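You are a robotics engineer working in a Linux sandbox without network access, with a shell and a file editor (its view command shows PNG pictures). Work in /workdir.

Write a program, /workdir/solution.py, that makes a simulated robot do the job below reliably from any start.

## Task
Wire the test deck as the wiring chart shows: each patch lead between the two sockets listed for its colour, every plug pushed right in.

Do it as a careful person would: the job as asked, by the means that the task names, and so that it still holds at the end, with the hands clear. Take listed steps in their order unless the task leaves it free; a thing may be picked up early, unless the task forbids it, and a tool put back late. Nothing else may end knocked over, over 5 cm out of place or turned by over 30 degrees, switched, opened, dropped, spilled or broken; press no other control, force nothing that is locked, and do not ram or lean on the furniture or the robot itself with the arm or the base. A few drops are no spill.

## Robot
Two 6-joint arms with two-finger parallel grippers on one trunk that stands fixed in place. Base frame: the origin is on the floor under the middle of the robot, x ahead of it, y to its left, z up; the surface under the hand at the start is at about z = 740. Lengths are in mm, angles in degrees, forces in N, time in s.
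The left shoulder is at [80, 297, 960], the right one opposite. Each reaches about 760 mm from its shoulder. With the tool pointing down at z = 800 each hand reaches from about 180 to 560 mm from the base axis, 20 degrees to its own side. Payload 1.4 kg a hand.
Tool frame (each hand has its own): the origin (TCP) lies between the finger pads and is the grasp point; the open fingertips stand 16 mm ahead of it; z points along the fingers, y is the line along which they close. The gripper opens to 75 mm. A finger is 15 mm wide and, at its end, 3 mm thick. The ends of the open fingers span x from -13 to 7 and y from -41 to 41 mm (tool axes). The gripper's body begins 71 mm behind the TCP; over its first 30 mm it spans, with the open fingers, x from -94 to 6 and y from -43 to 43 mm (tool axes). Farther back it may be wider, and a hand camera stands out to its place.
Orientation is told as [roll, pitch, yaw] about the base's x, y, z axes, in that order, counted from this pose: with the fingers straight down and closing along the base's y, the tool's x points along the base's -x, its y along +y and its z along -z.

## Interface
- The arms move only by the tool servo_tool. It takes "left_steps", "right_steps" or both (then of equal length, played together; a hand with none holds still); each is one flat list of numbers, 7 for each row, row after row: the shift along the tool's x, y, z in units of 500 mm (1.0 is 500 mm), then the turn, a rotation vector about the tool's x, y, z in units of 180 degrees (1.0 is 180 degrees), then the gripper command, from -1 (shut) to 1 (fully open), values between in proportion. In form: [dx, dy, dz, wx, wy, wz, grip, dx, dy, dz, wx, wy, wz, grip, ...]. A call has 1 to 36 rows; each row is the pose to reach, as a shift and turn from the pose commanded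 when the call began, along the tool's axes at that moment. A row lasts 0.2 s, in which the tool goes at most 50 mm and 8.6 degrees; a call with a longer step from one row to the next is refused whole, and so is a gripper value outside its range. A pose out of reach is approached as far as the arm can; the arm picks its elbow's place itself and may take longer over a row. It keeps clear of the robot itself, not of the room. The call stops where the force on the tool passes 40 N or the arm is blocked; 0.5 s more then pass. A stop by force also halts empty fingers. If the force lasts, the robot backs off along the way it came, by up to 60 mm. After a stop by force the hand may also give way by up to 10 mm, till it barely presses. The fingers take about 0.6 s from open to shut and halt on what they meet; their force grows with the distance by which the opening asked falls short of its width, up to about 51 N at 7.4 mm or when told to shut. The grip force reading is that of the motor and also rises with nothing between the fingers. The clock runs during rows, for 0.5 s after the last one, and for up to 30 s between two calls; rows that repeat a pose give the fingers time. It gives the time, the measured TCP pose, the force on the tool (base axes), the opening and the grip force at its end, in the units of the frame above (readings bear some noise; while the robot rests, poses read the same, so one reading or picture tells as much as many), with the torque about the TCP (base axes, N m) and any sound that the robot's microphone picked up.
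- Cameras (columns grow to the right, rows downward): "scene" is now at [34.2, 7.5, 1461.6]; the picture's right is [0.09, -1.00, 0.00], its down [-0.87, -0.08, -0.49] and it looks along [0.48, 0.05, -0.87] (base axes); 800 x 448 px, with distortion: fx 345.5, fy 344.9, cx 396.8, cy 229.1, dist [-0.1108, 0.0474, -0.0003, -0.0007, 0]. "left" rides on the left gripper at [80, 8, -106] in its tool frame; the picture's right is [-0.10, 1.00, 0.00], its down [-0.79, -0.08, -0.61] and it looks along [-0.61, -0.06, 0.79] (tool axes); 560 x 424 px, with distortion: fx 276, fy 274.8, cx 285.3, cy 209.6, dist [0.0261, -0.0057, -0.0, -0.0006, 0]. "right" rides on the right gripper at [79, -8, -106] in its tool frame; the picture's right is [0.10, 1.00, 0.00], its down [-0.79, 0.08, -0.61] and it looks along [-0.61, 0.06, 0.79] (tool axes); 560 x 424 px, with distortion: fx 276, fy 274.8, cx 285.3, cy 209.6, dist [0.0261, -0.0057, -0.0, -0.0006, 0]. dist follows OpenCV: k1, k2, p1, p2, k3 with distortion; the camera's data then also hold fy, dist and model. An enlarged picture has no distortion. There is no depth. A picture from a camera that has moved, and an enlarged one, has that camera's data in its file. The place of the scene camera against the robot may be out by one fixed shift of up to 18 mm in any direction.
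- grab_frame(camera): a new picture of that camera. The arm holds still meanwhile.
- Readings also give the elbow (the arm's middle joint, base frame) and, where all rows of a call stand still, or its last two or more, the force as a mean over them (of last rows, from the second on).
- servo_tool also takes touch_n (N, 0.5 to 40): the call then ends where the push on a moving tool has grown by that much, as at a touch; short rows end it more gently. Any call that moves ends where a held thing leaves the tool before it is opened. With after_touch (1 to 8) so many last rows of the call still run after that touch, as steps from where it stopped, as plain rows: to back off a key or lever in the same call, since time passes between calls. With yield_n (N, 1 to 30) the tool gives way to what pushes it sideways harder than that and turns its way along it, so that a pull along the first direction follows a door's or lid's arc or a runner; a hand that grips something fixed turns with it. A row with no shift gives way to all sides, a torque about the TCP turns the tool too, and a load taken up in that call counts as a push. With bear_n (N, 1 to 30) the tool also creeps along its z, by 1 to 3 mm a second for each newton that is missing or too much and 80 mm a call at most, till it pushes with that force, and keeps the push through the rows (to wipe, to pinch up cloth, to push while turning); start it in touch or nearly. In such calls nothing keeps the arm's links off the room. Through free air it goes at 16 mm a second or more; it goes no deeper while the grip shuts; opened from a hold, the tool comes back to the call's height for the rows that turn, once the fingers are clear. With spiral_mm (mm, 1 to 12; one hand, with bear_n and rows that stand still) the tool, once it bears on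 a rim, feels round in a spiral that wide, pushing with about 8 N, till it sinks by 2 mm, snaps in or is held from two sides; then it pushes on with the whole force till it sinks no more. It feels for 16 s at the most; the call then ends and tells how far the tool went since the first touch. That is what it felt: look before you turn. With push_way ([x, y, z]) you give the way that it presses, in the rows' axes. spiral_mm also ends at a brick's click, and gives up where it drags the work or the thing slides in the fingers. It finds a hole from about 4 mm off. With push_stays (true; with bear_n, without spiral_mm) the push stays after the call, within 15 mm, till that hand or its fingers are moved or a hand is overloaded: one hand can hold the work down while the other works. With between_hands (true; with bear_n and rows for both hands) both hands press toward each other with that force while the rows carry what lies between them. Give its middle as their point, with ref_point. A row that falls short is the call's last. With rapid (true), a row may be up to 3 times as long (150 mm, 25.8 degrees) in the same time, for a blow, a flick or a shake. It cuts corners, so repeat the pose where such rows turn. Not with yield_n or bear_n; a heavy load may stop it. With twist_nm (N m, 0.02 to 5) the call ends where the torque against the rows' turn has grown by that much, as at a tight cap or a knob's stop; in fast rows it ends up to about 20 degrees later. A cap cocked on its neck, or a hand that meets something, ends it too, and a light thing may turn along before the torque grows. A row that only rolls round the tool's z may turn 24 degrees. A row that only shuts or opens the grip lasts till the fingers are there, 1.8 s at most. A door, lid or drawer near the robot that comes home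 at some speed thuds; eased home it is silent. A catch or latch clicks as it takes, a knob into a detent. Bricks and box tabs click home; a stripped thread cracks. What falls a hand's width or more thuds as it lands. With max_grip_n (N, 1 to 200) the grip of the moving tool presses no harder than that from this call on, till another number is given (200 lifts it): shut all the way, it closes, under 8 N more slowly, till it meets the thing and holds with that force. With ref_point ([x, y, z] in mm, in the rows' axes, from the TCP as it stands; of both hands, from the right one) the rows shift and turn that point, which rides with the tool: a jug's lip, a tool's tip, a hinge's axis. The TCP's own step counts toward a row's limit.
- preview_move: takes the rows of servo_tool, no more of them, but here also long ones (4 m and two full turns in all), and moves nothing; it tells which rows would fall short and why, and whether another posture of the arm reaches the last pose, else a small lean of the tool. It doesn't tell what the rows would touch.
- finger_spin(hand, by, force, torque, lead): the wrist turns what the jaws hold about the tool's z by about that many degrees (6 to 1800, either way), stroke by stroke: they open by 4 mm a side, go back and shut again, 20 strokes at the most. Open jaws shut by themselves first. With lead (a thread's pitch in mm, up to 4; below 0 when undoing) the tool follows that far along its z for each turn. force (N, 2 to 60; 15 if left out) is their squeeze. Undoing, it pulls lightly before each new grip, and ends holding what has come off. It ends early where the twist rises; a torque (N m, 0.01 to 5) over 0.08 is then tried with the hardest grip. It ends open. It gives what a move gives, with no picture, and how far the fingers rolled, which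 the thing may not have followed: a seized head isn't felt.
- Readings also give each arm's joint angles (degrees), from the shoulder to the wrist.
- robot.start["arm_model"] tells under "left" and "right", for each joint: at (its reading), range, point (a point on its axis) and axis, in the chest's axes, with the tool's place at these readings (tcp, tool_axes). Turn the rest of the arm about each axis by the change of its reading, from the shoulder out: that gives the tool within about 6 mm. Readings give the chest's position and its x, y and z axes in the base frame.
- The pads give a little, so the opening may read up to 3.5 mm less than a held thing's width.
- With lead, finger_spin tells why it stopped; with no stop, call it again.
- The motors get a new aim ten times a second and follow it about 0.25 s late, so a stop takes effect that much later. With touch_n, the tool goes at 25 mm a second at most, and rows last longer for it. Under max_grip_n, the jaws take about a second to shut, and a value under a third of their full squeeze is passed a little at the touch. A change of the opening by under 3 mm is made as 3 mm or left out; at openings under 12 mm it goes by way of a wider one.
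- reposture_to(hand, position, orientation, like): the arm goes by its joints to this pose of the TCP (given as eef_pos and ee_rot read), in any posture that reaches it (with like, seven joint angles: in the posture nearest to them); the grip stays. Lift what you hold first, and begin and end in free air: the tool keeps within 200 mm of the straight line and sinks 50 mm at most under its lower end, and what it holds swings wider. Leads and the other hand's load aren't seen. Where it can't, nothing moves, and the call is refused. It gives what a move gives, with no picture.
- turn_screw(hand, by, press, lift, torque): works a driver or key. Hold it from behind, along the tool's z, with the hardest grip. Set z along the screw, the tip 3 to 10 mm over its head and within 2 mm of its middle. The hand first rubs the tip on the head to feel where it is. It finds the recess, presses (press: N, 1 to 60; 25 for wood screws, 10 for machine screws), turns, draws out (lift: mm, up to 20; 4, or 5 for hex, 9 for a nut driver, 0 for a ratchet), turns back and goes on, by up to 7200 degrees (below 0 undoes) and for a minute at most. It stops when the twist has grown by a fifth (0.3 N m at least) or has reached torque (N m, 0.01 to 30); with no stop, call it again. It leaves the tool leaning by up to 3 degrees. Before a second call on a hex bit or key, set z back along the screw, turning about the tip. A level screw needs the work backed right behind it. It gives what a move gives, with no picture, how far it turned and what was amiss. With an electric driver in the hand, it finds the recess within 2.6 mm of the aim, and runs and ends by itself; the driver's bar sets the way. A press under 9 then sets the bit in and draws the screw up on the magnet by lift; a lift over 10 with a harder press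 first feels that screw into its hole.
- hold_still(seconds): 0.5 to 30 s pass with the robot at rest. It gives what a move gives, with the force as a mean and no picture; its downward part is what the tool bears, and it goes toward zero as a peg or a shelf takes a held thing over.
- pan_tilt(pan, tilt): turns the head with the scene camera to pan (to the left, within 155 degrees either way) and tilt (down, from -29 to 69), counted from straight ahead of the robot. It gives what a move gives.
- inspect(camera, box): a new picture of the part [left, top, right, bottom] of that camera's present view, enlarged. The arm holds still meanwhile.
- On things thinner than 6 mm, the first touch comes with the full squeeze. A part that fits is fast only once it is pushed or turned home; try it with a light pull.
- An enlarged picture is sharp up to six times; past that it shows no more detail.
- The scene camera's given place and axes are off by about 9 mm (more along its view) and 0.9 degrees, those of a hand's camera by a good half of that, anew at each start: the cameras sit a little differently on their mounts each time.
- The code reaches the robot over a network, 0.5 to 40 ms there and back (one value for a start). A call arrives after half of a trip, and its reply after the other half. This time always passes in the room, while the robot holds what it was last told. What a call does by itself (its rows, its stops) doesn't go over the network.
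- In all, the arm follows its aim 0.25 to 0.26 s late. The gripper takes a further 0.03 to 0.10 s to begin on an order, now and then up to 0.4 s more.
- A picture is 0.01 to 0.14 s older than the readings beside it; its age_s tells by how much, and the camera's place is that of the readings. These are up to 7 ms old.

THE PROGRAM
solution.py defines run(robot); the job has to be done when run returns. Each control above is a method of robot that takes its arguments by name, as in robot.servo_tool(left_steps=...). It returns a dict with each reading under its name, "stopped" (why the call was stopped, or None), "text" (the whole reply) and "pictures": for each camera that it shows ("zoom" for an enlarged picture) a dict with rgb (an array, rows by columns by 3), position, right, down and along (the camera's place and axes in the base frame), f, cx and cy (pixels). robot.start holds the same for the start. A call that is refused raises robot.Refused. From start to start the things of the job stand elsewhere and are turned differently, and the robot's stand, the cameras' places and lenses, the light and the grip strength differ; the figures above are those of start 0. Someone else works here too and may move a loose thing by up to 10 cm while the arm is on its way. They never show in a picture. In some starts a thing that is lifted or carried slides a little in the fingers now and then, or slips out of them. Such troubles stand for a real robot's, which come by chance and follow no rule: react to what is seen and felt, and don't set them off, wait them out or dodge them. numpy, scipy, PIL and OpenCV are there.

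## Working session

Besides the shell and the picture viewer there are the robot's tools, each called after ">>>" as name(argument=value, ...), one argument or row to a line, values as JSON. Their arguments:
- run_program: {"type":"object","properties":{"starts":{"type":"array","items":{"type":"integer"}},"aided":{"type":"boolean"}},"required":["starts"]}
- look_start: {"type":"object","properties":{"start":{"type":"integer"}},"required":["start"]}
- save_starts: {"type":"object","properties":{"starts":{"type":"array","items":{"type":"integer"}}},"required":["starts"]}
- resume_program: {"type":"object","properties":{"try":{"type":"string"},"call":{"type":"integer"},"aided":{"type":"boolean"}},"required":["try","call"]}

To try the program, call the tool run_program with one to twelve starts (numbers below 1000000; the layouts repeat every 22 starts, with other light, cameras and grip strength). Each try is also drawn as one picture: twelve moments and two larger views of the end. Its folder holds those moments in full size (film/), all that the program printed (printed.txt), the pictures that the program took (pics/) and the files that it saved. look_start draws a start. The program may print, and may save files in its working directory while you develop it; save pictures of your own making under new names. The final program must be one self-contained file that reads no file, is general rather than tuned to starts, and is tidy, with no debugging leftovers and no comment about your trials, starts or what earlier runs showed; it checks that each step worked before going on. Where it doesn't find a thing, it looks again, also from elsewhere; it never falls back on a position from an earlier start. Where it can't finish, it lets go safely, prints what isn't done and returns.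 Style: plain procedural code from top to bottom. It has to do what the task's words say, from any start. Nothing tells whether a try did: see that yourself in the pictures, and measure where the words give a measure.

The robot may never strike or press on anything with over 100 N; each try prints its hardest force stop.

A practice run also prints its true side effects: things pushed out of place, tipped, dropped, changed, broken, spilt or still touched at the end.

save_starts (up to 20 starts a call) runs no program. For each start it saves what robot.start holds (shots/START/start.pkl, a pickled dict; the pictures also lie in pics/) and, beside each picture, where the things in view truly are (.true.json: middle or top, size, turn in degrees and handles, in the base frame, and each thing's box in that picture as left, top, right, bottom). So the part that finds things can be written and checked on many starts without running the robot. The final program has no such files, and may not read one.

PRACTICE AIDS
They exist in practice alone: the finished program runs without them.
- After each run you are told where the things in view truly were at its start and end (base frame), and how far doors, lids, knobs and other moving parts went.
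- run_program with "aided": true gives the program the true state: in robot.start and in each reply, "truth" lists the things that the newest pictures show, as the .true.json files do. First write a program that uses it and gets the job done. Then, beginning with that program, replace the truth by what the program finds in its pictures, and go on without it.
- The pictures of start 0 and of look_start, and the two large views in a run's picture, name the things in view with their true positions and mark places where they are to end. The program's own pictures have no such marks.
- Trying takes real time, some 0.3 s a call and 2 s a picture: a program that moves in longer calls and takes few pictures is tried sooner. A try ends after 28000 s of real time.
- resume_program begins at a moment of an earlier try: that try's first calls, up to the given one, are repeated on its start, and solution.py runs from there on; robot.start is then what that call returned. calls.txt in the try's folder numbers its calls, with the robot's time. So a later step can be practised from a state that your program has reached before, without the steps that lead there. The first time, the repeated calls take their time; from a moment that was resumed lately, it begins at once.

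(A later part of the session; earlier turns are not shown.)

```bash
cd /workdir && wc -l dev/p_*.py solution.py && cat dev/p_work.py
```

```text
   201 dev/p_arm.py
   140 dev/p_base.py
    93 dev/p_chart.py
    74 dev/p_dbg.py
    76 dev/p_deck.py
   100 dev/p_held.py
    94 dev/p_plugs.py
    54 dev/p_pnp.py
    32 dev/p_run.py
   122 dev/p_setup.py
   609 dev/p_work.py
  1541 solution.py
  3136 total


# ---------------------------------------------------------------- picking up and laying out

STRIP = DECK_FRONT - 50
PICK_OPENING = 24
GRIP_POINT = np.array([1.5, 0, 10])
LEANS = range(-24, 37, 6)


def ready_pose(hand):
    return np.array([330, 390 * SIDE[hand], 980]), facing(0)


def clearance(position, axes):
    """How far the hand keeps from the deck, with its fittings and the cords that rise from its plugs, and from the chart."""
    points = position + HAND @ axes.T
    x, y, z = in_deck(points).T
    box = np.max([DECK_FRONT - x, x - DECK_REAR, abs(y) - DECK_HALF, z], 0)
    fittings = np.max([-58 - x, x - 115, abs(y) - 170, z - 38], 0)
    x, y, z = ((on_deck(SOCKETS[list(S.seated)] + 46 * UP) - position) @ axes).T
    plugs = np.max([abs(x + 44) - 50, abs(y) - 45, z + 71], 0)
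    return min((np.min([box, fittings, -behind_chart(points)], 0) - BULGE).min(), plugs.min(initial=99))


def grasp_pose(plan):
    axes = facing(plan.plug.way + plan.askew + (0 if plan.backward else 180), plan.lean, plan.roll)
    return plan.plug.at - axes @ (GRIP_POINT + [max(plan.lean - 12, 0) / 8, 0, abs(plan.lean) / 12 + abs(plan.roll) / 10]), axes


def is_direct(plan):
    """Whether the grasp lets the hand go on to plug in: it serves the socket and is upright, with the pin toward its camera."""
    return plan.hand in plan.takers and plan.lean <= 12 and not plan.backward


def grasp_cost(plan):
    position, axes = grasp_pose(plan)
    spare = min(room(plan.hand, position, axes), room(plan.hand, position - 70 * axes[:, 2], axes))
    clear = clearance(position, axes)
    if min(spare, clear) < 2:
        return np.inf
    failed = sum(2 + (plan.hand == old.hand and plan.lean == old.lean) for old in S.failed if length(plan.plug.at - old.plug.at) < 15)
    return (1.5 * max(9 - spare, 0) + 3 * max(10 - clear, 0) + 40 * (not is_direct(plan)) + 10 * plan.backward + 60 * plan.plug.crowd
            + 0.02 * plan.lean ** 2 + 0.4 * abs(plan.roll) + 0.6 * abs(plan.askew) + 0.2 * max(-SIDE[plan.hand] * plan.plug.at[1] - 20, 0) + 12 * failed)


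def plan_pick(plugs, takers, limit, finder=find_plugs):
    """The best way to take one of the plugs, or None. Fingers that come askew turn the plug as they close."""
    plans = [SimpleNamespace(plug=plug, hand=hand, lean=lean, roll=roll, askew=askew, backward=backward, takers=takers, finder=finder)
             for plug, hand, lean, roll, askew, backward in product(plugs, SIDE, LEANS, (-15, 0, 15), (-25, 0, 25), (False, True))]
    best = min(plans, key=grasp_cost, default=None)
    return best if best and grasp_cost(best) < limit else None


def above(hand, point, heading=None):
    """A pose at the point, or as near to it as the hand gets, with the fingers as upright as they can be."""
    point = np.array(point, float)
    for _ in range(40):
        out = outward(hand, point)
        for lean in range(0, 51, 10):
            axes = turn("z", out) @ turn("y", -lean) @ facing(0 if heading is None else np.clip((heading - out + 180) % 360 - 180, -100, 100))
            if room(hand, point, axes) > 6:
                return point, axes
        point += 10 * np.sign(330 - length(point[:2] - [60, 300 * SIDE[hand]])) * turn("z", out)[:, 0]
    raise Setback(f"the {hand} hand can't get near {point.round()}")


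def holds_plug(hand, least=9):
    return least < S.now[hand + "_opening"] < 12.5


def check_hold(hand, least=9):
    if not holds_plug(hand, least):
        raise Setback("its plug isn't between the fingers")


def pick(plan, colour):
    """Takes the planned plug or piece of cord, looking at it twice on the way down."""
    hand, (position, axes) = plan.hand, grasp_pose(plan)
    S.opening[hand] = 40
    path = [above(hand, [*(position - 70 * axes[:, 2])[:2], 940], bearing(-axes[:, 0])), (position - 70 * axes[:, 2], axes)]
    move({hand: path, OTHER[hand]: [ready_pose(OTHER[hand])]})
    for within, step, height in ((90, 1.0, 32), (55, 0.5, 14)):
        old = plan.plug
        seen = plan.finder(map_table([look(hand)], hand, colour, old.at[:2, None] + [-within, within], step), 0.25)
        seen = [new for new in seen if length(new.at - old.at) < within / 3 and abs(np.cos(np.radians(new.way - old.way))) > 0.8]
        if not seen:
            raise Setback("it wasn't where it had been seen")
        plan.plug = seen[0]
        plan.backward ^= np.cos(np.radians(plan.plug.way - old.way)) < 0
        if height > 20:
            costs = {lean: min(grasp_cost(SimpleNamespace(**{**vars(plan), "lean": lean})), 500) for lean in LEANS}
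            plan.lean = min(LEANS, key=lambda lean: costs[lean] + 0.3 * abs(lean - plan.lean))
        position, axes = grasp_pose(plan)
        S.opening[hand] = PICK_OPENING + abs(plan.askew) / 4 if height < 20 else 40
        move({hand: [(position - height * axes[:, 2], axes)]}, 20)
    settle(hand, position - 14 * axes[:, 2], axes, 4)
    shake(hand, [(position - height * axes[:, 2], axes) for height in (12, 9, 6, 4, 2, 0, -1, -1)], [2] * 7 + [0])
    log("   down", axes.T @ (pose(hand)[0] - position))  #DBG
    set_grip(hand, 0, max_grip_n=200)
    log("   grip", S.now[hand + "_opening"], S.now[hand + "_gripper_force"])  #DBG
    check_hold(hand, 9 if is_direct(plan) else 0.5)
    move({hand: [(position + 40 * UP, axes)]}, 20)


def rise(hand, z):
    position, axes = pose(hand)
    if position[2] < z - 20:
        move({hand: [(position + 20 * UP, axes), above(hand, [*position[:2], z], bearing(-axes[:, 0]))]}, 25)


def lay_out(hand, across, side, overhang):
    """Lifts the held plug till the other one hangs free, sets that one down and drags it along the deck's front.

    It comes to lie this far across, with its pin toward that side; overhang is how far ahead of the hand it hangs.
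    """
    rise(hand, 900)
    start = pose(hand)[0]
    x, y, _ = in_deck(start)
    path = [above(hand, [*start[:2], 1090], 0)]
    if abs(y) > DECK_HALF and x > DECK_FRONT:
        path.append(above(hand, on_deck([STRIP - overhang, np.sign(y) * max(abs(y), DECK_HALF + 100), 1090 - DECK_Z]), 0))
    setting = [above(hand, on_deck([STRIP - overhang, across + side * out, z - DECK_Z]), 0) for out, z in ((70, 1090), (60, 1040), (0, 990), (-195, 930))]
    move({hand: path + setting[:1] * 8}, 25)
    move({hand: setting[1:]}, 20)
    check_hold(hand, 0.5)


def put_down(hand, across, heading, z, drag=0):
    """Opens the hand at this height in front of the deck and lifts it clear. It comes down from drag mm farther to the left."""
    way = (drag, 880), (drag / 3, z), (0, z)
    move({hand: [above(hand, on_deck([STRIP, across + aside, height - DECK_Z]), heading) for aside, height in way]}, 20)
    set_grip(hand, PICK_OPENING)
    rise(hand, 950)


# ---------------------------------------------------------------- turning the plug upright

HOLDS = np.array([[0, 0, 5.5, slant, 0] for slant in (12, 20, 28, 36)])


def meeting_pose(holder, across):
    """A nearly level pose in front of the deck, at which the other hand gets all around the held plug."""
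    side = SIDE[holder]
    out = np.clip(side * across, -60, 180)
    return np.array([340, out * side, 930]), facing((8 + out / 10) * side, out / 20 - 12, -62 * side)


def helper_axes(holder, axes, slant, roll, skew):
    """The other hand's axes: it comes from the side of a held plug of this slant, and skew turns it toward the pin's tip."""
    side = SIDE[holder]
    return axes @ turn("y", slant) @ turn("z", roll * side) @ np.array([[0, side, 0], [0, 0, side], [1, 0, 0]]) @ turn("y", -skew)


def show_plug(holder):
    """Takes the other hand's camera to the held plug's side and gives what it sees."""
    position, axes = pose(holder)
    own = helper_axes(holder, axes, -30, 20, -20)
    move({OTHER[holder]: [(position + axes @ PIVOT - own @ [10, 0, 80], own)]})
    return see_from_side(holder)


def turn_by_pin(holder, plug, shift, hold):
    """The other hand takes the pin and turns the plug in the holder's loosened grip, till it is held as wanted."""
    helper, (position, axes), (front, way) = OTHER[holder], pose(holder), plug_axes(plug)
    slant = min(plug[3], 98)
    own = helper_axes(holder, axes, slant, 0, 42)
    other = position + axes @ (front + 4 * way - shift) - own @ [-10, 0, 10]
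    move({helper: [(other - 50 * own[:, 2], own)]})
    try:
        move({helper: [(other, own)]}, 15)
        settle(helper, other, own, 2.5)
        set_grip(helper, 0, max_grip_n=200)
        log("   pin", S.now[helper + "_opening"], own.T @ (pose(helper)[0] - other))  #DBG
        held_snap(holder, "pin")  #DBG
        if S.now[helper + "_opening"] < 1.2:
            return
        off = turn("y", plug[3]) @ (plug - hold)[:3]
        if abs(off[0]) > 5 or abs(off[2]) > 4:
            set_grip(holder, 20)
            move({holder: [(position + axes @ off, axes)]}, 10)
            settle(holder, position + axes @ off, axes, 2)
            set_grip(holder, 0, max_grip_n=200)
            log("   regrip", off, S.now[holder + "_opening"])  #DBG
            off = np.zeros(3)
        set_grip(holder, 0, max_grip_n=6)
        (position, axes), (other, own) = pose(holder), pose(helper)
        centre = position + axes @ (PIVOT + [0, 0, off[2]] - shift)
        turns = [spin(angle * axes[:, 1]) for angle in np.linspace(0, hold[3] - 2 - slant, 10)[1:]]
        move({helper: [(centre + by @ (other - centre), by @ own) for by in turns]}, 15)
        log("   turned", S.now[helper + "_opening"], S.now[holder + "_opening"], S.now[holder + "_gripper_force"], S.now[helper + "_contact_force"], spin_between(pose(helper)[1], turns[-1] @ own))  #DBG
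        held_snap(holder, "turned")  #DBG
    finally:
        set_grip(holder, 0, max_grip_n=200)
        set_grip(helper, PICK_OPENING)
        other, own = pose(helper)
        move({helper: [(other - 50 * own[:, 2], own)]}, 25)


def turn_upright(holder, across, hold):
    """Brings the held plug near to the wanted hold, with its pin roughly along the fingers; gives how it is then held."""
    helper = OTHER[holder]
    rise(holder, 890)
    move({holder: [meeting_pose(holder, across)]}, 25)
    check_hold(holder)
    S.opening[helper] = PICK_OPENING
    try:
        for attempt in range(4):
            plug, shift = show_plug(holder)
            if (abs(plug - hold) < [5, 1, 5.5, 14, 1]).all() and plug[3] > 1.2 * hold[3] - 14:
                return plug
            if attempt == 3:
                raise Setback("its plug couldn't be turned upright")
            turn_by_pin(holder, plug, shift, hold)
            check_hold(holder)
    finally:
        move({helper: [ready_pose(helper)]})


# ---------------------------------------------------------------- plugging in

def pin_tip(plug):
    front, way = plug_axes(plug)
    return front + PIN_LENGTH * way


def socket_pose(plug, heading, top, gap):
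    """The tool's pose that has the held plug upright with its pin's tip this far over the socket's top."""
    axes = facing(heading, plug[3])
    axes = spin(np.degrees(np.cross(axes @ plug_axes(plug)[1], -UP))) @ axes
    return top + gap * UP - axes @ pin_tip(plug), axes


def socket_heading(hand, plug, socket, wish, tried=()):
    """The merit of the hand's best heading at a socket, and that heading: comfortable, near to the wish and unlike those tried."""
    def merit(heading):
        spare = min(room(hand, *socket_pose(plug, heading, on_deck(SOCKETS[socket]), gap)) for gap in (-PIN_LENGTH, 40))
        return min(spare, 11) - 0.05 * abs(heading - wish) - sum(0.12 * max(50 - abs(heading - old), 0) for old in tried)

    return max((merit(heading), heading) for heading in range(-100, 101, 10))


def socket_hold(hand, socket, wish):
    """How the hand should hold a plug for this socket: the more slanted, the farther it reaches."""
    return max(HOLDS, key=lambda hold: socket_heading(hand, hold, socket, wish)[0] - 0.1 * hold[3])


def socket_seen(hand, socket):
    """Where the socket's top lies by the hand's camera, in the terms of the arm's own readings; by these alone if it is covered."""
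    guess = look(hand)
    seen = register(guess, S.deck_print, MARKS, (12, 5, 3), (8, 3), 2) or guess
    top = guess["at"] + guess["axes"] @ seen["axes"].T @ (on_deck(SOCKETS[socket]) - seen["at"])
    log("   socket", seen.get("matched", 0), top - on_deck(SOCKETS[socket]), spin_between(guess["axes"], seen["axes"]))  #DBG
    dump("deck_%04d_%s" % (S.robot.n, S.colour), {**seen, "rgb": cv2.imencode(".jpg", seen["rgb"], [1, 97])[1], "socket": socket, "deck": (S.deck_origin, S.deck_axes)})  #DBG
    return top


def tip_offset(hand, plug, top):
    position, axes = pose(hand)
    return position + axes @ pin_tip(plug) - top


def find_hole(hand, plug, heading, top, sunk):
    """Lowers the pin onto the socket and, unless it sinks this deep, rubs it about in a spiral till it drops in.

    The pin reaches a little farther than it looks. The soft arm gives way outward as far as upward, so the aim goes
    inward as it presses down.
    """
    top, inward = top - 0.8 * turn("z", heading)[:, 0], -turn("z", outward(hand, top))[:, 0]
    settle(hand, *socket_pose(plug, heading, top, 4), 1.5)
    log("   aim", tip_offset(hand, plug, top) @ turn("z", heading), heading, outward(hand, top))  #DBG
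    gaps = [*np.linspace(4, -7, 13), -7]
    shake(hand, [socket_pose(plug, heading, top + (0.5 + 0.7 * max(0.7 - gap, 0)) * inward, gap) for gap in gaps], [2.3] * 13 + [0])
    rim = tip_offset(hand, plug, top)[2]
    log("   in", tip_offset(hand, plug, top) @ turn("z", heading), S.now[hand + "_contact_force"])  #DBG
    for inner, outer in ((0.5, 3.5), (2.5, 5.5)):
        if tip_offset(hand, plug, top)[2] < max(sunk, rim - 2):
            return
        spiral = [radius * turn("z", 37 * n)[:, 0] for n, radius in enumerate(np.linspace(inner, outer, 33))] + [0, 0]
        shake(hand, [socket_pose(plug, heading, top + 5.5 * inward + shift, rim - 6) for shift in spiral], [2.5] * 34 + [0])
        log("   feel", tip_offset(hand, plug, top) @ turn("z", heading), S.now[hand + "_contact_force"])  #DBG


def press(hand, plug, force, rock=False):
    """Pushes along the held plug's pin, or pulls for a force below 0; rocking and twisting frees a pin that binds. Tells of a snap."""
    way = plug_axes(plug)[1]
    rocking = [4 * turn("z", 2 * angle)[:, 0] + 10 * np.sin(np.radians(angle)) * way for angle in np.linspace(0, 360, 17)]
    turns = rocking + [np.zeros(3)] * 2 if rock else [np.zeros(3)] * (11 if force > 0 else 7)
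    play({hand: [(np.zeros(3), angle) for angle in turns]}, bear_n=abs(force), push_way=(np.sign(force) * way).tolist(),
         ref_point=(pin_tip(plug) - 6 * way).tolist())
    log("   push" if force > 0 else "   pull", abs(force), tip_offset(hand, plug, S.top), S.now[hand + "_contact_force"], S.now.get("heard"))  #DBG
    return "snap" in S.now.get("heard", "")


def push_home(hand, plug, top, firm):
    """Pushes the pin in, unless it has missed the hole, and tells whether it snapped home.

    Light rocking frees a pin that binds. A cord that is caught under the plug gives way only to firm rocking.
    """
    S.top = top  #DBG
    snapped = press(hand, plug, 14)
    for force, rock in [(23, False), (10, True), (23, False), (14, True), (27, False), (20, True)] + [(30, True)] * 2 * firm:
        offset = tip_offset(hand, plug, top)
        if snapped or offset[2] > -7 or length(offset[:2]) > 8:
            break
        if rock: true_z(hand, "stage")  #DBG
        snapped = press(hand, plug, force, rock)
    if not snapped: true_z(hand, "stuck")  #DBG
    if snapped:
        press(hand, plug, 22)
    return press(hand, plug, 2) or snapped


def pull_out(hand, plug, top):
    """Draws the held plug's pin out of its socket with the least force that does it."""
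    S.top = top  #DBG
    for force, rock in ((8, False), (14, False), (20, False), (26, False), (30, False), (28, True), (28, True)):
        if tip_offset(hand, plug, top)[2] < -7:
            press(hand, plug, -force, rock)
    if tip_offset(hand, plug, top)[2] < -7:
        press(hand, plug, -2)
        raise Setback("its plug is stuck")


def sweep(hand, plug, heading, top):
    """Circles the socket with the pin to push aside any cord that lies across it."""
    circle = [top + min(angle / 20, 18) * turn("z", angle)[:, 0] for angle in range(0, 751, 30)]
    move({hand: [socket_pose(plug, heading, point, 1.5) for point in circle] + [socket_pose(plug, heading, top, 5)]}, 10)


def leaving(hand, position, axes):
    """The open hand's way from a seated plug, clear of its cord."""
    near = [(position + 25 * UP, axes), (position + 70 * UP + 30 * axes[:, 0], axes)]
    return [goal for goal in near if room(hand, *goal) > 0] + [above(hand, position + 170 * UP + 50 * axes[:, 0], bearing(-axes[:, 0]))]


def insert(hand, plug, socket, heading, height, attempt):
    """Puts the held plug into the socket, coming in at this height; tells whether it went home."""
    top = on_deck(SOCKETS[socket])
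    height = max(gap for gap in range(22, height + 1, 10) if gap == 22 or room(hand, *socket_pose(plug, heading, top, gap)) > 2)
    move({hand: [socket_pose(plug, heading, top, height)]}, 25)
    for sunk in (-1.5, -3.3):
        move({hand: [socket_pose(plug, heading, top, 22)]}, 20)
        check_hold(hand)
        top, plug = socket_seen(hand, socket), see_from_behind(hand, plug)
        move({hand: [socket_pose(plug, heading, top, 7)]}, 15)
        if attempt:
            sweep(hand, plug, heading, top)
        find_hole(hand, plug, heading, top, sunk)
        S.unsure.add(socket)
        home, entered = push_home(hand, plug, top, attempt == 3), tip_offset(hand, plug, top)[2] < -7
        if not home:
            pull_out(hand, plug, top)
        S.unsure.remove(socket)
        if home:
            return True
        if entered:
            break
    move({hand: [socket_pose(plug, heading, top, max(height, 32))]}, 15)
    return False


def plug_in(hand, socket, across, wish, height):
    """Turns the held plug upright, plugs it in and lets go. Each new attempt comes with the hand, and so the cord, turned otherwise."""
    hold, tried = socket_hold(hand, socket, wish), []
    for attempt in range(4):
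        plug = turn_upright(hand, across, hold)
        tried.append(socket_heading(hand, plug, socket, wish, tried)[1])
        if insert(hand, plug, socket, tried[-1], height, attempt):
            S.seated.add(socket)
            set_grip(hand, PICK_OPENING)
            log("   open", S.now[hand + "_contact_force"])  #DBG
            true_z(hand, "seat")  #DBG
            move({hand: leaving(hand, *pose(hand))}, 30)
            return
    raise Setback(f"its plug didn't go home in socket {socket + 1}")


def unplug(hand, socket):
    """Takes a plug out of its socket again."""
    wish = outward(hand, on_deck(SOCKETS[socket])) / 2
    hold = socket_hold(hand, socket, wish)
    heading = socket_heading(hand, hold, socket, wish)[1]
    S.opening[hand] = PICK_OPENING + 6
    move({hand: leaving(hand, *socket_pose(hold, heading, on_deck(SOCKETS[socket]), -PIN_LENGTH - 10))[::-1][:2]}, 30)
    top = socket_seen(hand, socket)
    position, axes = socket_pose(hold, heading, top, -PIN_LENGTH)
    move({hand: [(position + 12 * UP + 25 * axes[:, 0], axes), (position + 2 * UP, axes)]}, 15)
    settle(hand, position, axes, 2)
    set_grip(hand, 0, max_grip_n=200)
    log("   regrip", tip_offset(hand, hold, top), S.now[hand + "_opening"])  #DBG
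    if not holds_plug(hand):
        S.unsure.discard(socket)
        set_grip(hand, PICK_OPENING)
        raise Setback(f"no plug could be gripped in socket {socket + 1}")
    S.seated.discard(socket)
    S.unsure.add(socket)
    pull_out(hand, hold, top)
    S.unsure.remove(socket)


# ---------------------------------------------------------------- the job

TABLE_RANGE = (170, 760), (-560, 660)
TIME_LIMIT = 5400
TIME_LIMIT = 3400  #DBG


def front_views():
    """The scene camera's views of the table's front part, and that part's bounds."""
    move({hand: [ready_pose(hand)] for hand in SIDE})
    front = on_deck([[x, y, TABLE_Z - DECK_Z] for x in (-250, 20) for y in (-400, 400)])
    return scene_views(front, 3, 1), np.percentile(front[:, :2], (0, 100), 0).T


def table_maps(colour):
    """Maps of the table, each from a further search: the front by the scene camera, all of it, and its sides by the hands' cameras."""
    views, bounds = front_views()
    overview("f_%04d_%s" % (S.robot.n, colour))  #DBG
    yield map_table(views, "scene", colour, bounds)
    move({hand: [rest_pose(hand)] for hand in SIDE})
    yield map_table(table_views(), "scene", colour, TABLE_RANGE)
    for hand, side in SIDE.items():
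        views = []
        for x, y in ((230, 60), (250, 380), (450, 380)):
            move({hand: [above(hand, [x, y * side, 950], 0)]})
            views.append(look(hand))
        move({hand: [ready_pose(hand)]})
        yield map_table(views, hand, colour, TABLE_RANGE)


def hands_for(socket):
    """The hands that reach a socket well, the nearer one first."""
    top = on_deck(SOCKETS[socket])
    near, far = ("left", "right") if top[1] > 0 else ("right", "left")
    return [near] + [far] * bool(abs(top[1]) < 70 and socket_heading(far, HOLDS[1], socket, outward(far, top) / 2)[0] > 10)


def resting_place(socket, taker):
    """How far across the deck the loose plug of a lead should lie while its other plug is in this socket."""
    row, across, _ = SOCKETS[socket]
    return np.clip(across + SIDE[taker] * (100 if row > 0 else 175), -285, 285)


def take_loose_lead(colour, takers):
    """Picks up a lead that isn't plugged in anywhere, by a plug or else by its cord; gives the plan that it followed."""
    tables = []
    for table in table_maps(colour):
        tables.append(table)
        plugs = find_plugs(table)[:2]
        plan = plan_pick(plugs, takers, 110 if len(plugs) + len(tables) > 2 else 40)
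        if plan:
            break
    else:
        plan = (plan_pick([plug for table in tables[1:] for plug in find_plugs(table, 0.46)[:2]], takers, 80)
                or plan_pick([cord for table in tables[1:] for cord in find_cords(table)], [], 200, find_cords))
    if plan is None:
        raise Setback("no part of it was found where a hand can take it")
    return take(plan, colour)


def take(plan, colour):
    """Picks as planned, and keeps the plan in mind if that fails."""
    log(colour, "t=%d" % S.now["time_s"], "#%d" % S.robot.n, plan.hand, plan.lean, str(plan.roll) + ('a%d' % plan.askew if plan.askew else ''), plan.backward, is_direct(plan), plan.finder.__name__, "cost", grasp_cost(plan), in_deck(plan.plug.at)[:2], plan.plug.way)  #DBG
    planned = copy(plan)
    try:
        pick(plan, colour)
    except Setback:
        S.failed.append(planned)
        raise
    return plan


def plug_first(hand, colour, socket, tries):
    """Lays the held lead out so that its other plug can be taken later, and plugs the held one in."""
    takers = hands_for(sum(S.wiring[colour]) - socket)
    taker = hand if hand in takers else takers[0]
    aside, nearer = ((0, 0), (0, 0), (30, 8), (-25, -10), (55, 15))[tries % 5]
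    lay_out(hand, resting_place(socket, taker) + SIDE[taker] * aside, SIDE[taker], 40 + nearer + 20 * ramp(S.deck_origin[0], 375, 415))
    rear = SOCKETS[socket][0] > 0
    plug_in(hand, socket, on_deck(SOCKETS[socket])[1], (70 if rear else 35) * SIDE[taker], 22 if rear and not S.seated else 62)


def replug(colour, socket, tries):
    """Takes a plug out and puts it in again; a lead whose other end is loose is laid out anew."""
    log(colour, "t=%d" % S.now["time_s"], "#%d" % S.robot.n, "UNPLUG")  #DBG
    other = sum(S.wiring[colour]) - socket
    hand = min(hands_for(socket), key=lambda hand: (hand not in hands_for(other), -SIDE[hand] * SOCKETS[socket][1]))
    unplug(hand, socket)
    if other in S.seated:
        plug_in(hand, socket, on_deck(SOCKETS[other])[1], 60 * SIDE[hand], 112)
    else:
        plug_first(hand, colour, socket, tries)


def lay_down(hand, taker, overhang, tries, z=768):
    """Lays the held lead along the deck's front for the taker, and stretches it so that no slack hangs over the table's edge."""
    side = SIDE[taker]
    across = side * ((180 if hand == taker else 50) + (0, 40, 20)[tries % 3]) - S.deck_origin[1]
    lay_out(hand, across, side, overhang)
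    put_down(hand, across - 335 * side, (-90 if overhang < 0 else 90) * side, z, 85 * side)


def begin_lead(colour, tries):
    """Plugs one end of a loose lead in, front row first, or else lays the lead out for a hand that can do so."""
    sockets = S.wiring[colour]
    takers = [hand for hand in hands_for(sockets[0]) if hand in hands_for(sockets[1])] or list(SIDE)
    plan = take_loose_lead(colour, takers)
    hand = plan.hand
    if is_direct(plan):
        plug_first(hand, colour, min(sockets, key=lambda n: (SOCKETS[n][0], -SIDE[hand] * SOCKETS[n][1])), tries)
    else:
        lay_down(hand, hand if hand in takers else OTHER[hand], 0 if plan.finder is find_cords else -30 if plan.backward else 30, tries)


def end_lead(colour, tries):
    """Plugs the loose end of a lead in. Where that can't be taken, the other end comes out again to lay the lead out anew."""
    first, second = sorted(S.wiring[colour], key=lambda n: n not in S.seated)
    anchor, takers = on_deck(SOCKETS[first]), hands_for(second)
    for least, table in zip((0.46, 0.56, 0.6, 0.6), table_maps(colour)):
        plugs = [plug for plug in find_plugs(table, least)[:2] if length(plug.at - anchor) < 300]
        if plugs:
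            break
    plan = plan_pick(plugs, takers, 90)
    if plan is None:
        replug(colour, first, tries)
    elif is_direct(take(plan, colour)):
        # The slack bulges to the side where the plug lay. A hand that is turned that way keeps it off the socket.
        side = np.sign(anchor + plan.plug.at - 2 * on_deck(SOCKETS[second]))[1]
        plug_in(plan.hand, second, anchor[1], 60 * side, 112)
    else:
        taker = plan.hand if plan.hand in takers else takers[0]
        rise(plan.hand, 860)
        way = (90 + 25 * (tries % 3)) * SIDE[taker]
        put_down(plan.hand, resting_place(first, taker), way if plan.backward else way + 180, 768)


def let_go(colour, tries):
    """After a setback: lays down what a hand still holds, unless it sticks in a socket, and takes both hands up and aside."""
    anchors = S.seated & set(S.wiring[colour])
    for hand in sorted(SIDE, key=S.opening.get, reverse=True):
        with suppress(Setback):
            if S.opening[hand] == 0 and S.now[hand + "_opening"] > 0.5 and not S.unsure & set(S.wiring[colour]):
                if anchors:
                    rise(hand, 900)
                    put_down(hand, resting_place(min(anchors), hand), -90 * SIDE[hand], 792)
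                else:
                    lay_down(hand, hand, 20, tries, 792)
        with suppress(Setback):
            set_grip(hand, PICK_OPENING)
            rise(hand, 970)
        with suppress(Setback):
            move({hand: [ready_pose(hand)]})


def wire(colour):
    for tries in range(8):
        seated, unsure = len(S.seated & set(S.wiring[colour])), S.unsure & set(S.wiring[colour])
        if seated == 2 or S.now["time_s"] > TIME_LIMIT:
            return
        S.colour = colour  #DBG
        save_state("st_%s_%d" % (colour, S.robot.n))  #DBG
        try:
            if unsure:
                replug(colour, min(unsure), tries)
            elif seated:
                end_lead(colour, tries)
            else:
                begin_lead(colour, tries)
        except Setback as setback:
            log("SETBACK", colour, "#%d" % S.robot.n, setback)  #DBG
            print(f"Setback with the {colour} lead: {setback}.")
            let_go(colour, tries)


def lead_order():
    """The leads within the rear row first and those within the front row last.

    The others go side by side from the outside inward, since a lead's slack comes to lie outward of its rear socket.
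    """
    def rank(colour):
        sockets = SOCKETS[list(S.wiring[colour])]
        across = sockets[sockets[:, 0].argmax(), 1]
        return -sockets[:, 0].sum(), across < 0, -abs(across)

    return sorted(S.wiring, key=rank)


def next_lead(colours):
    """The first of these leads, or one soon after it if another one lies where its loose plug would be laid."""
    views = front_views()[0]
    for colour in colours[:3]:
        first, second = sorted(S.wiring[colour], reverse=True)
        place = on_deck([STRIP, resting_place(first, hands_for(second)[0]), 0])[:2, None] + [[-35, 45], [-50, 50]]
        log("   place", colour, {other[:3]: int(map_table(views, "scene", other, place).share.sum()) for other in colours if other != colour})  #DBG
        if all(map_table(views, "scene", other, place).share.sum() < 200 for other in colours if other != colour):
            return colour
    return colours[0]


def empty_sockets():
    """The sockets that look as they did before any plug was in."""
    move({hand: [ready_pose(hand)] for hand in SIDE})
    picture = grey(sample([deck_view()], on_deck(PRINT_GRID))[0])
    likeness = []
    for row, col in np.round((PRINT_GRID[0, 0, :2] - SOCKETS[:, :2]) / PRINT_STEP).astype(int):
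        likeness.append(cv2.matchTemplate(picture[row - 24:row + 24, col - 24:col + 24], S.deck_print[row - 20:row + 20, col - 20:col + 20], cv2.TM_CCOEFF_NORMED).max())
    log("   likeness", " ".join("%d%s" % (100 * x, "*" * (n in S.seated)) for n, x in enumerate(likeness)))  #DBG
    return set(np.flatnonzero(np.array(likeness) > 0.9))
```

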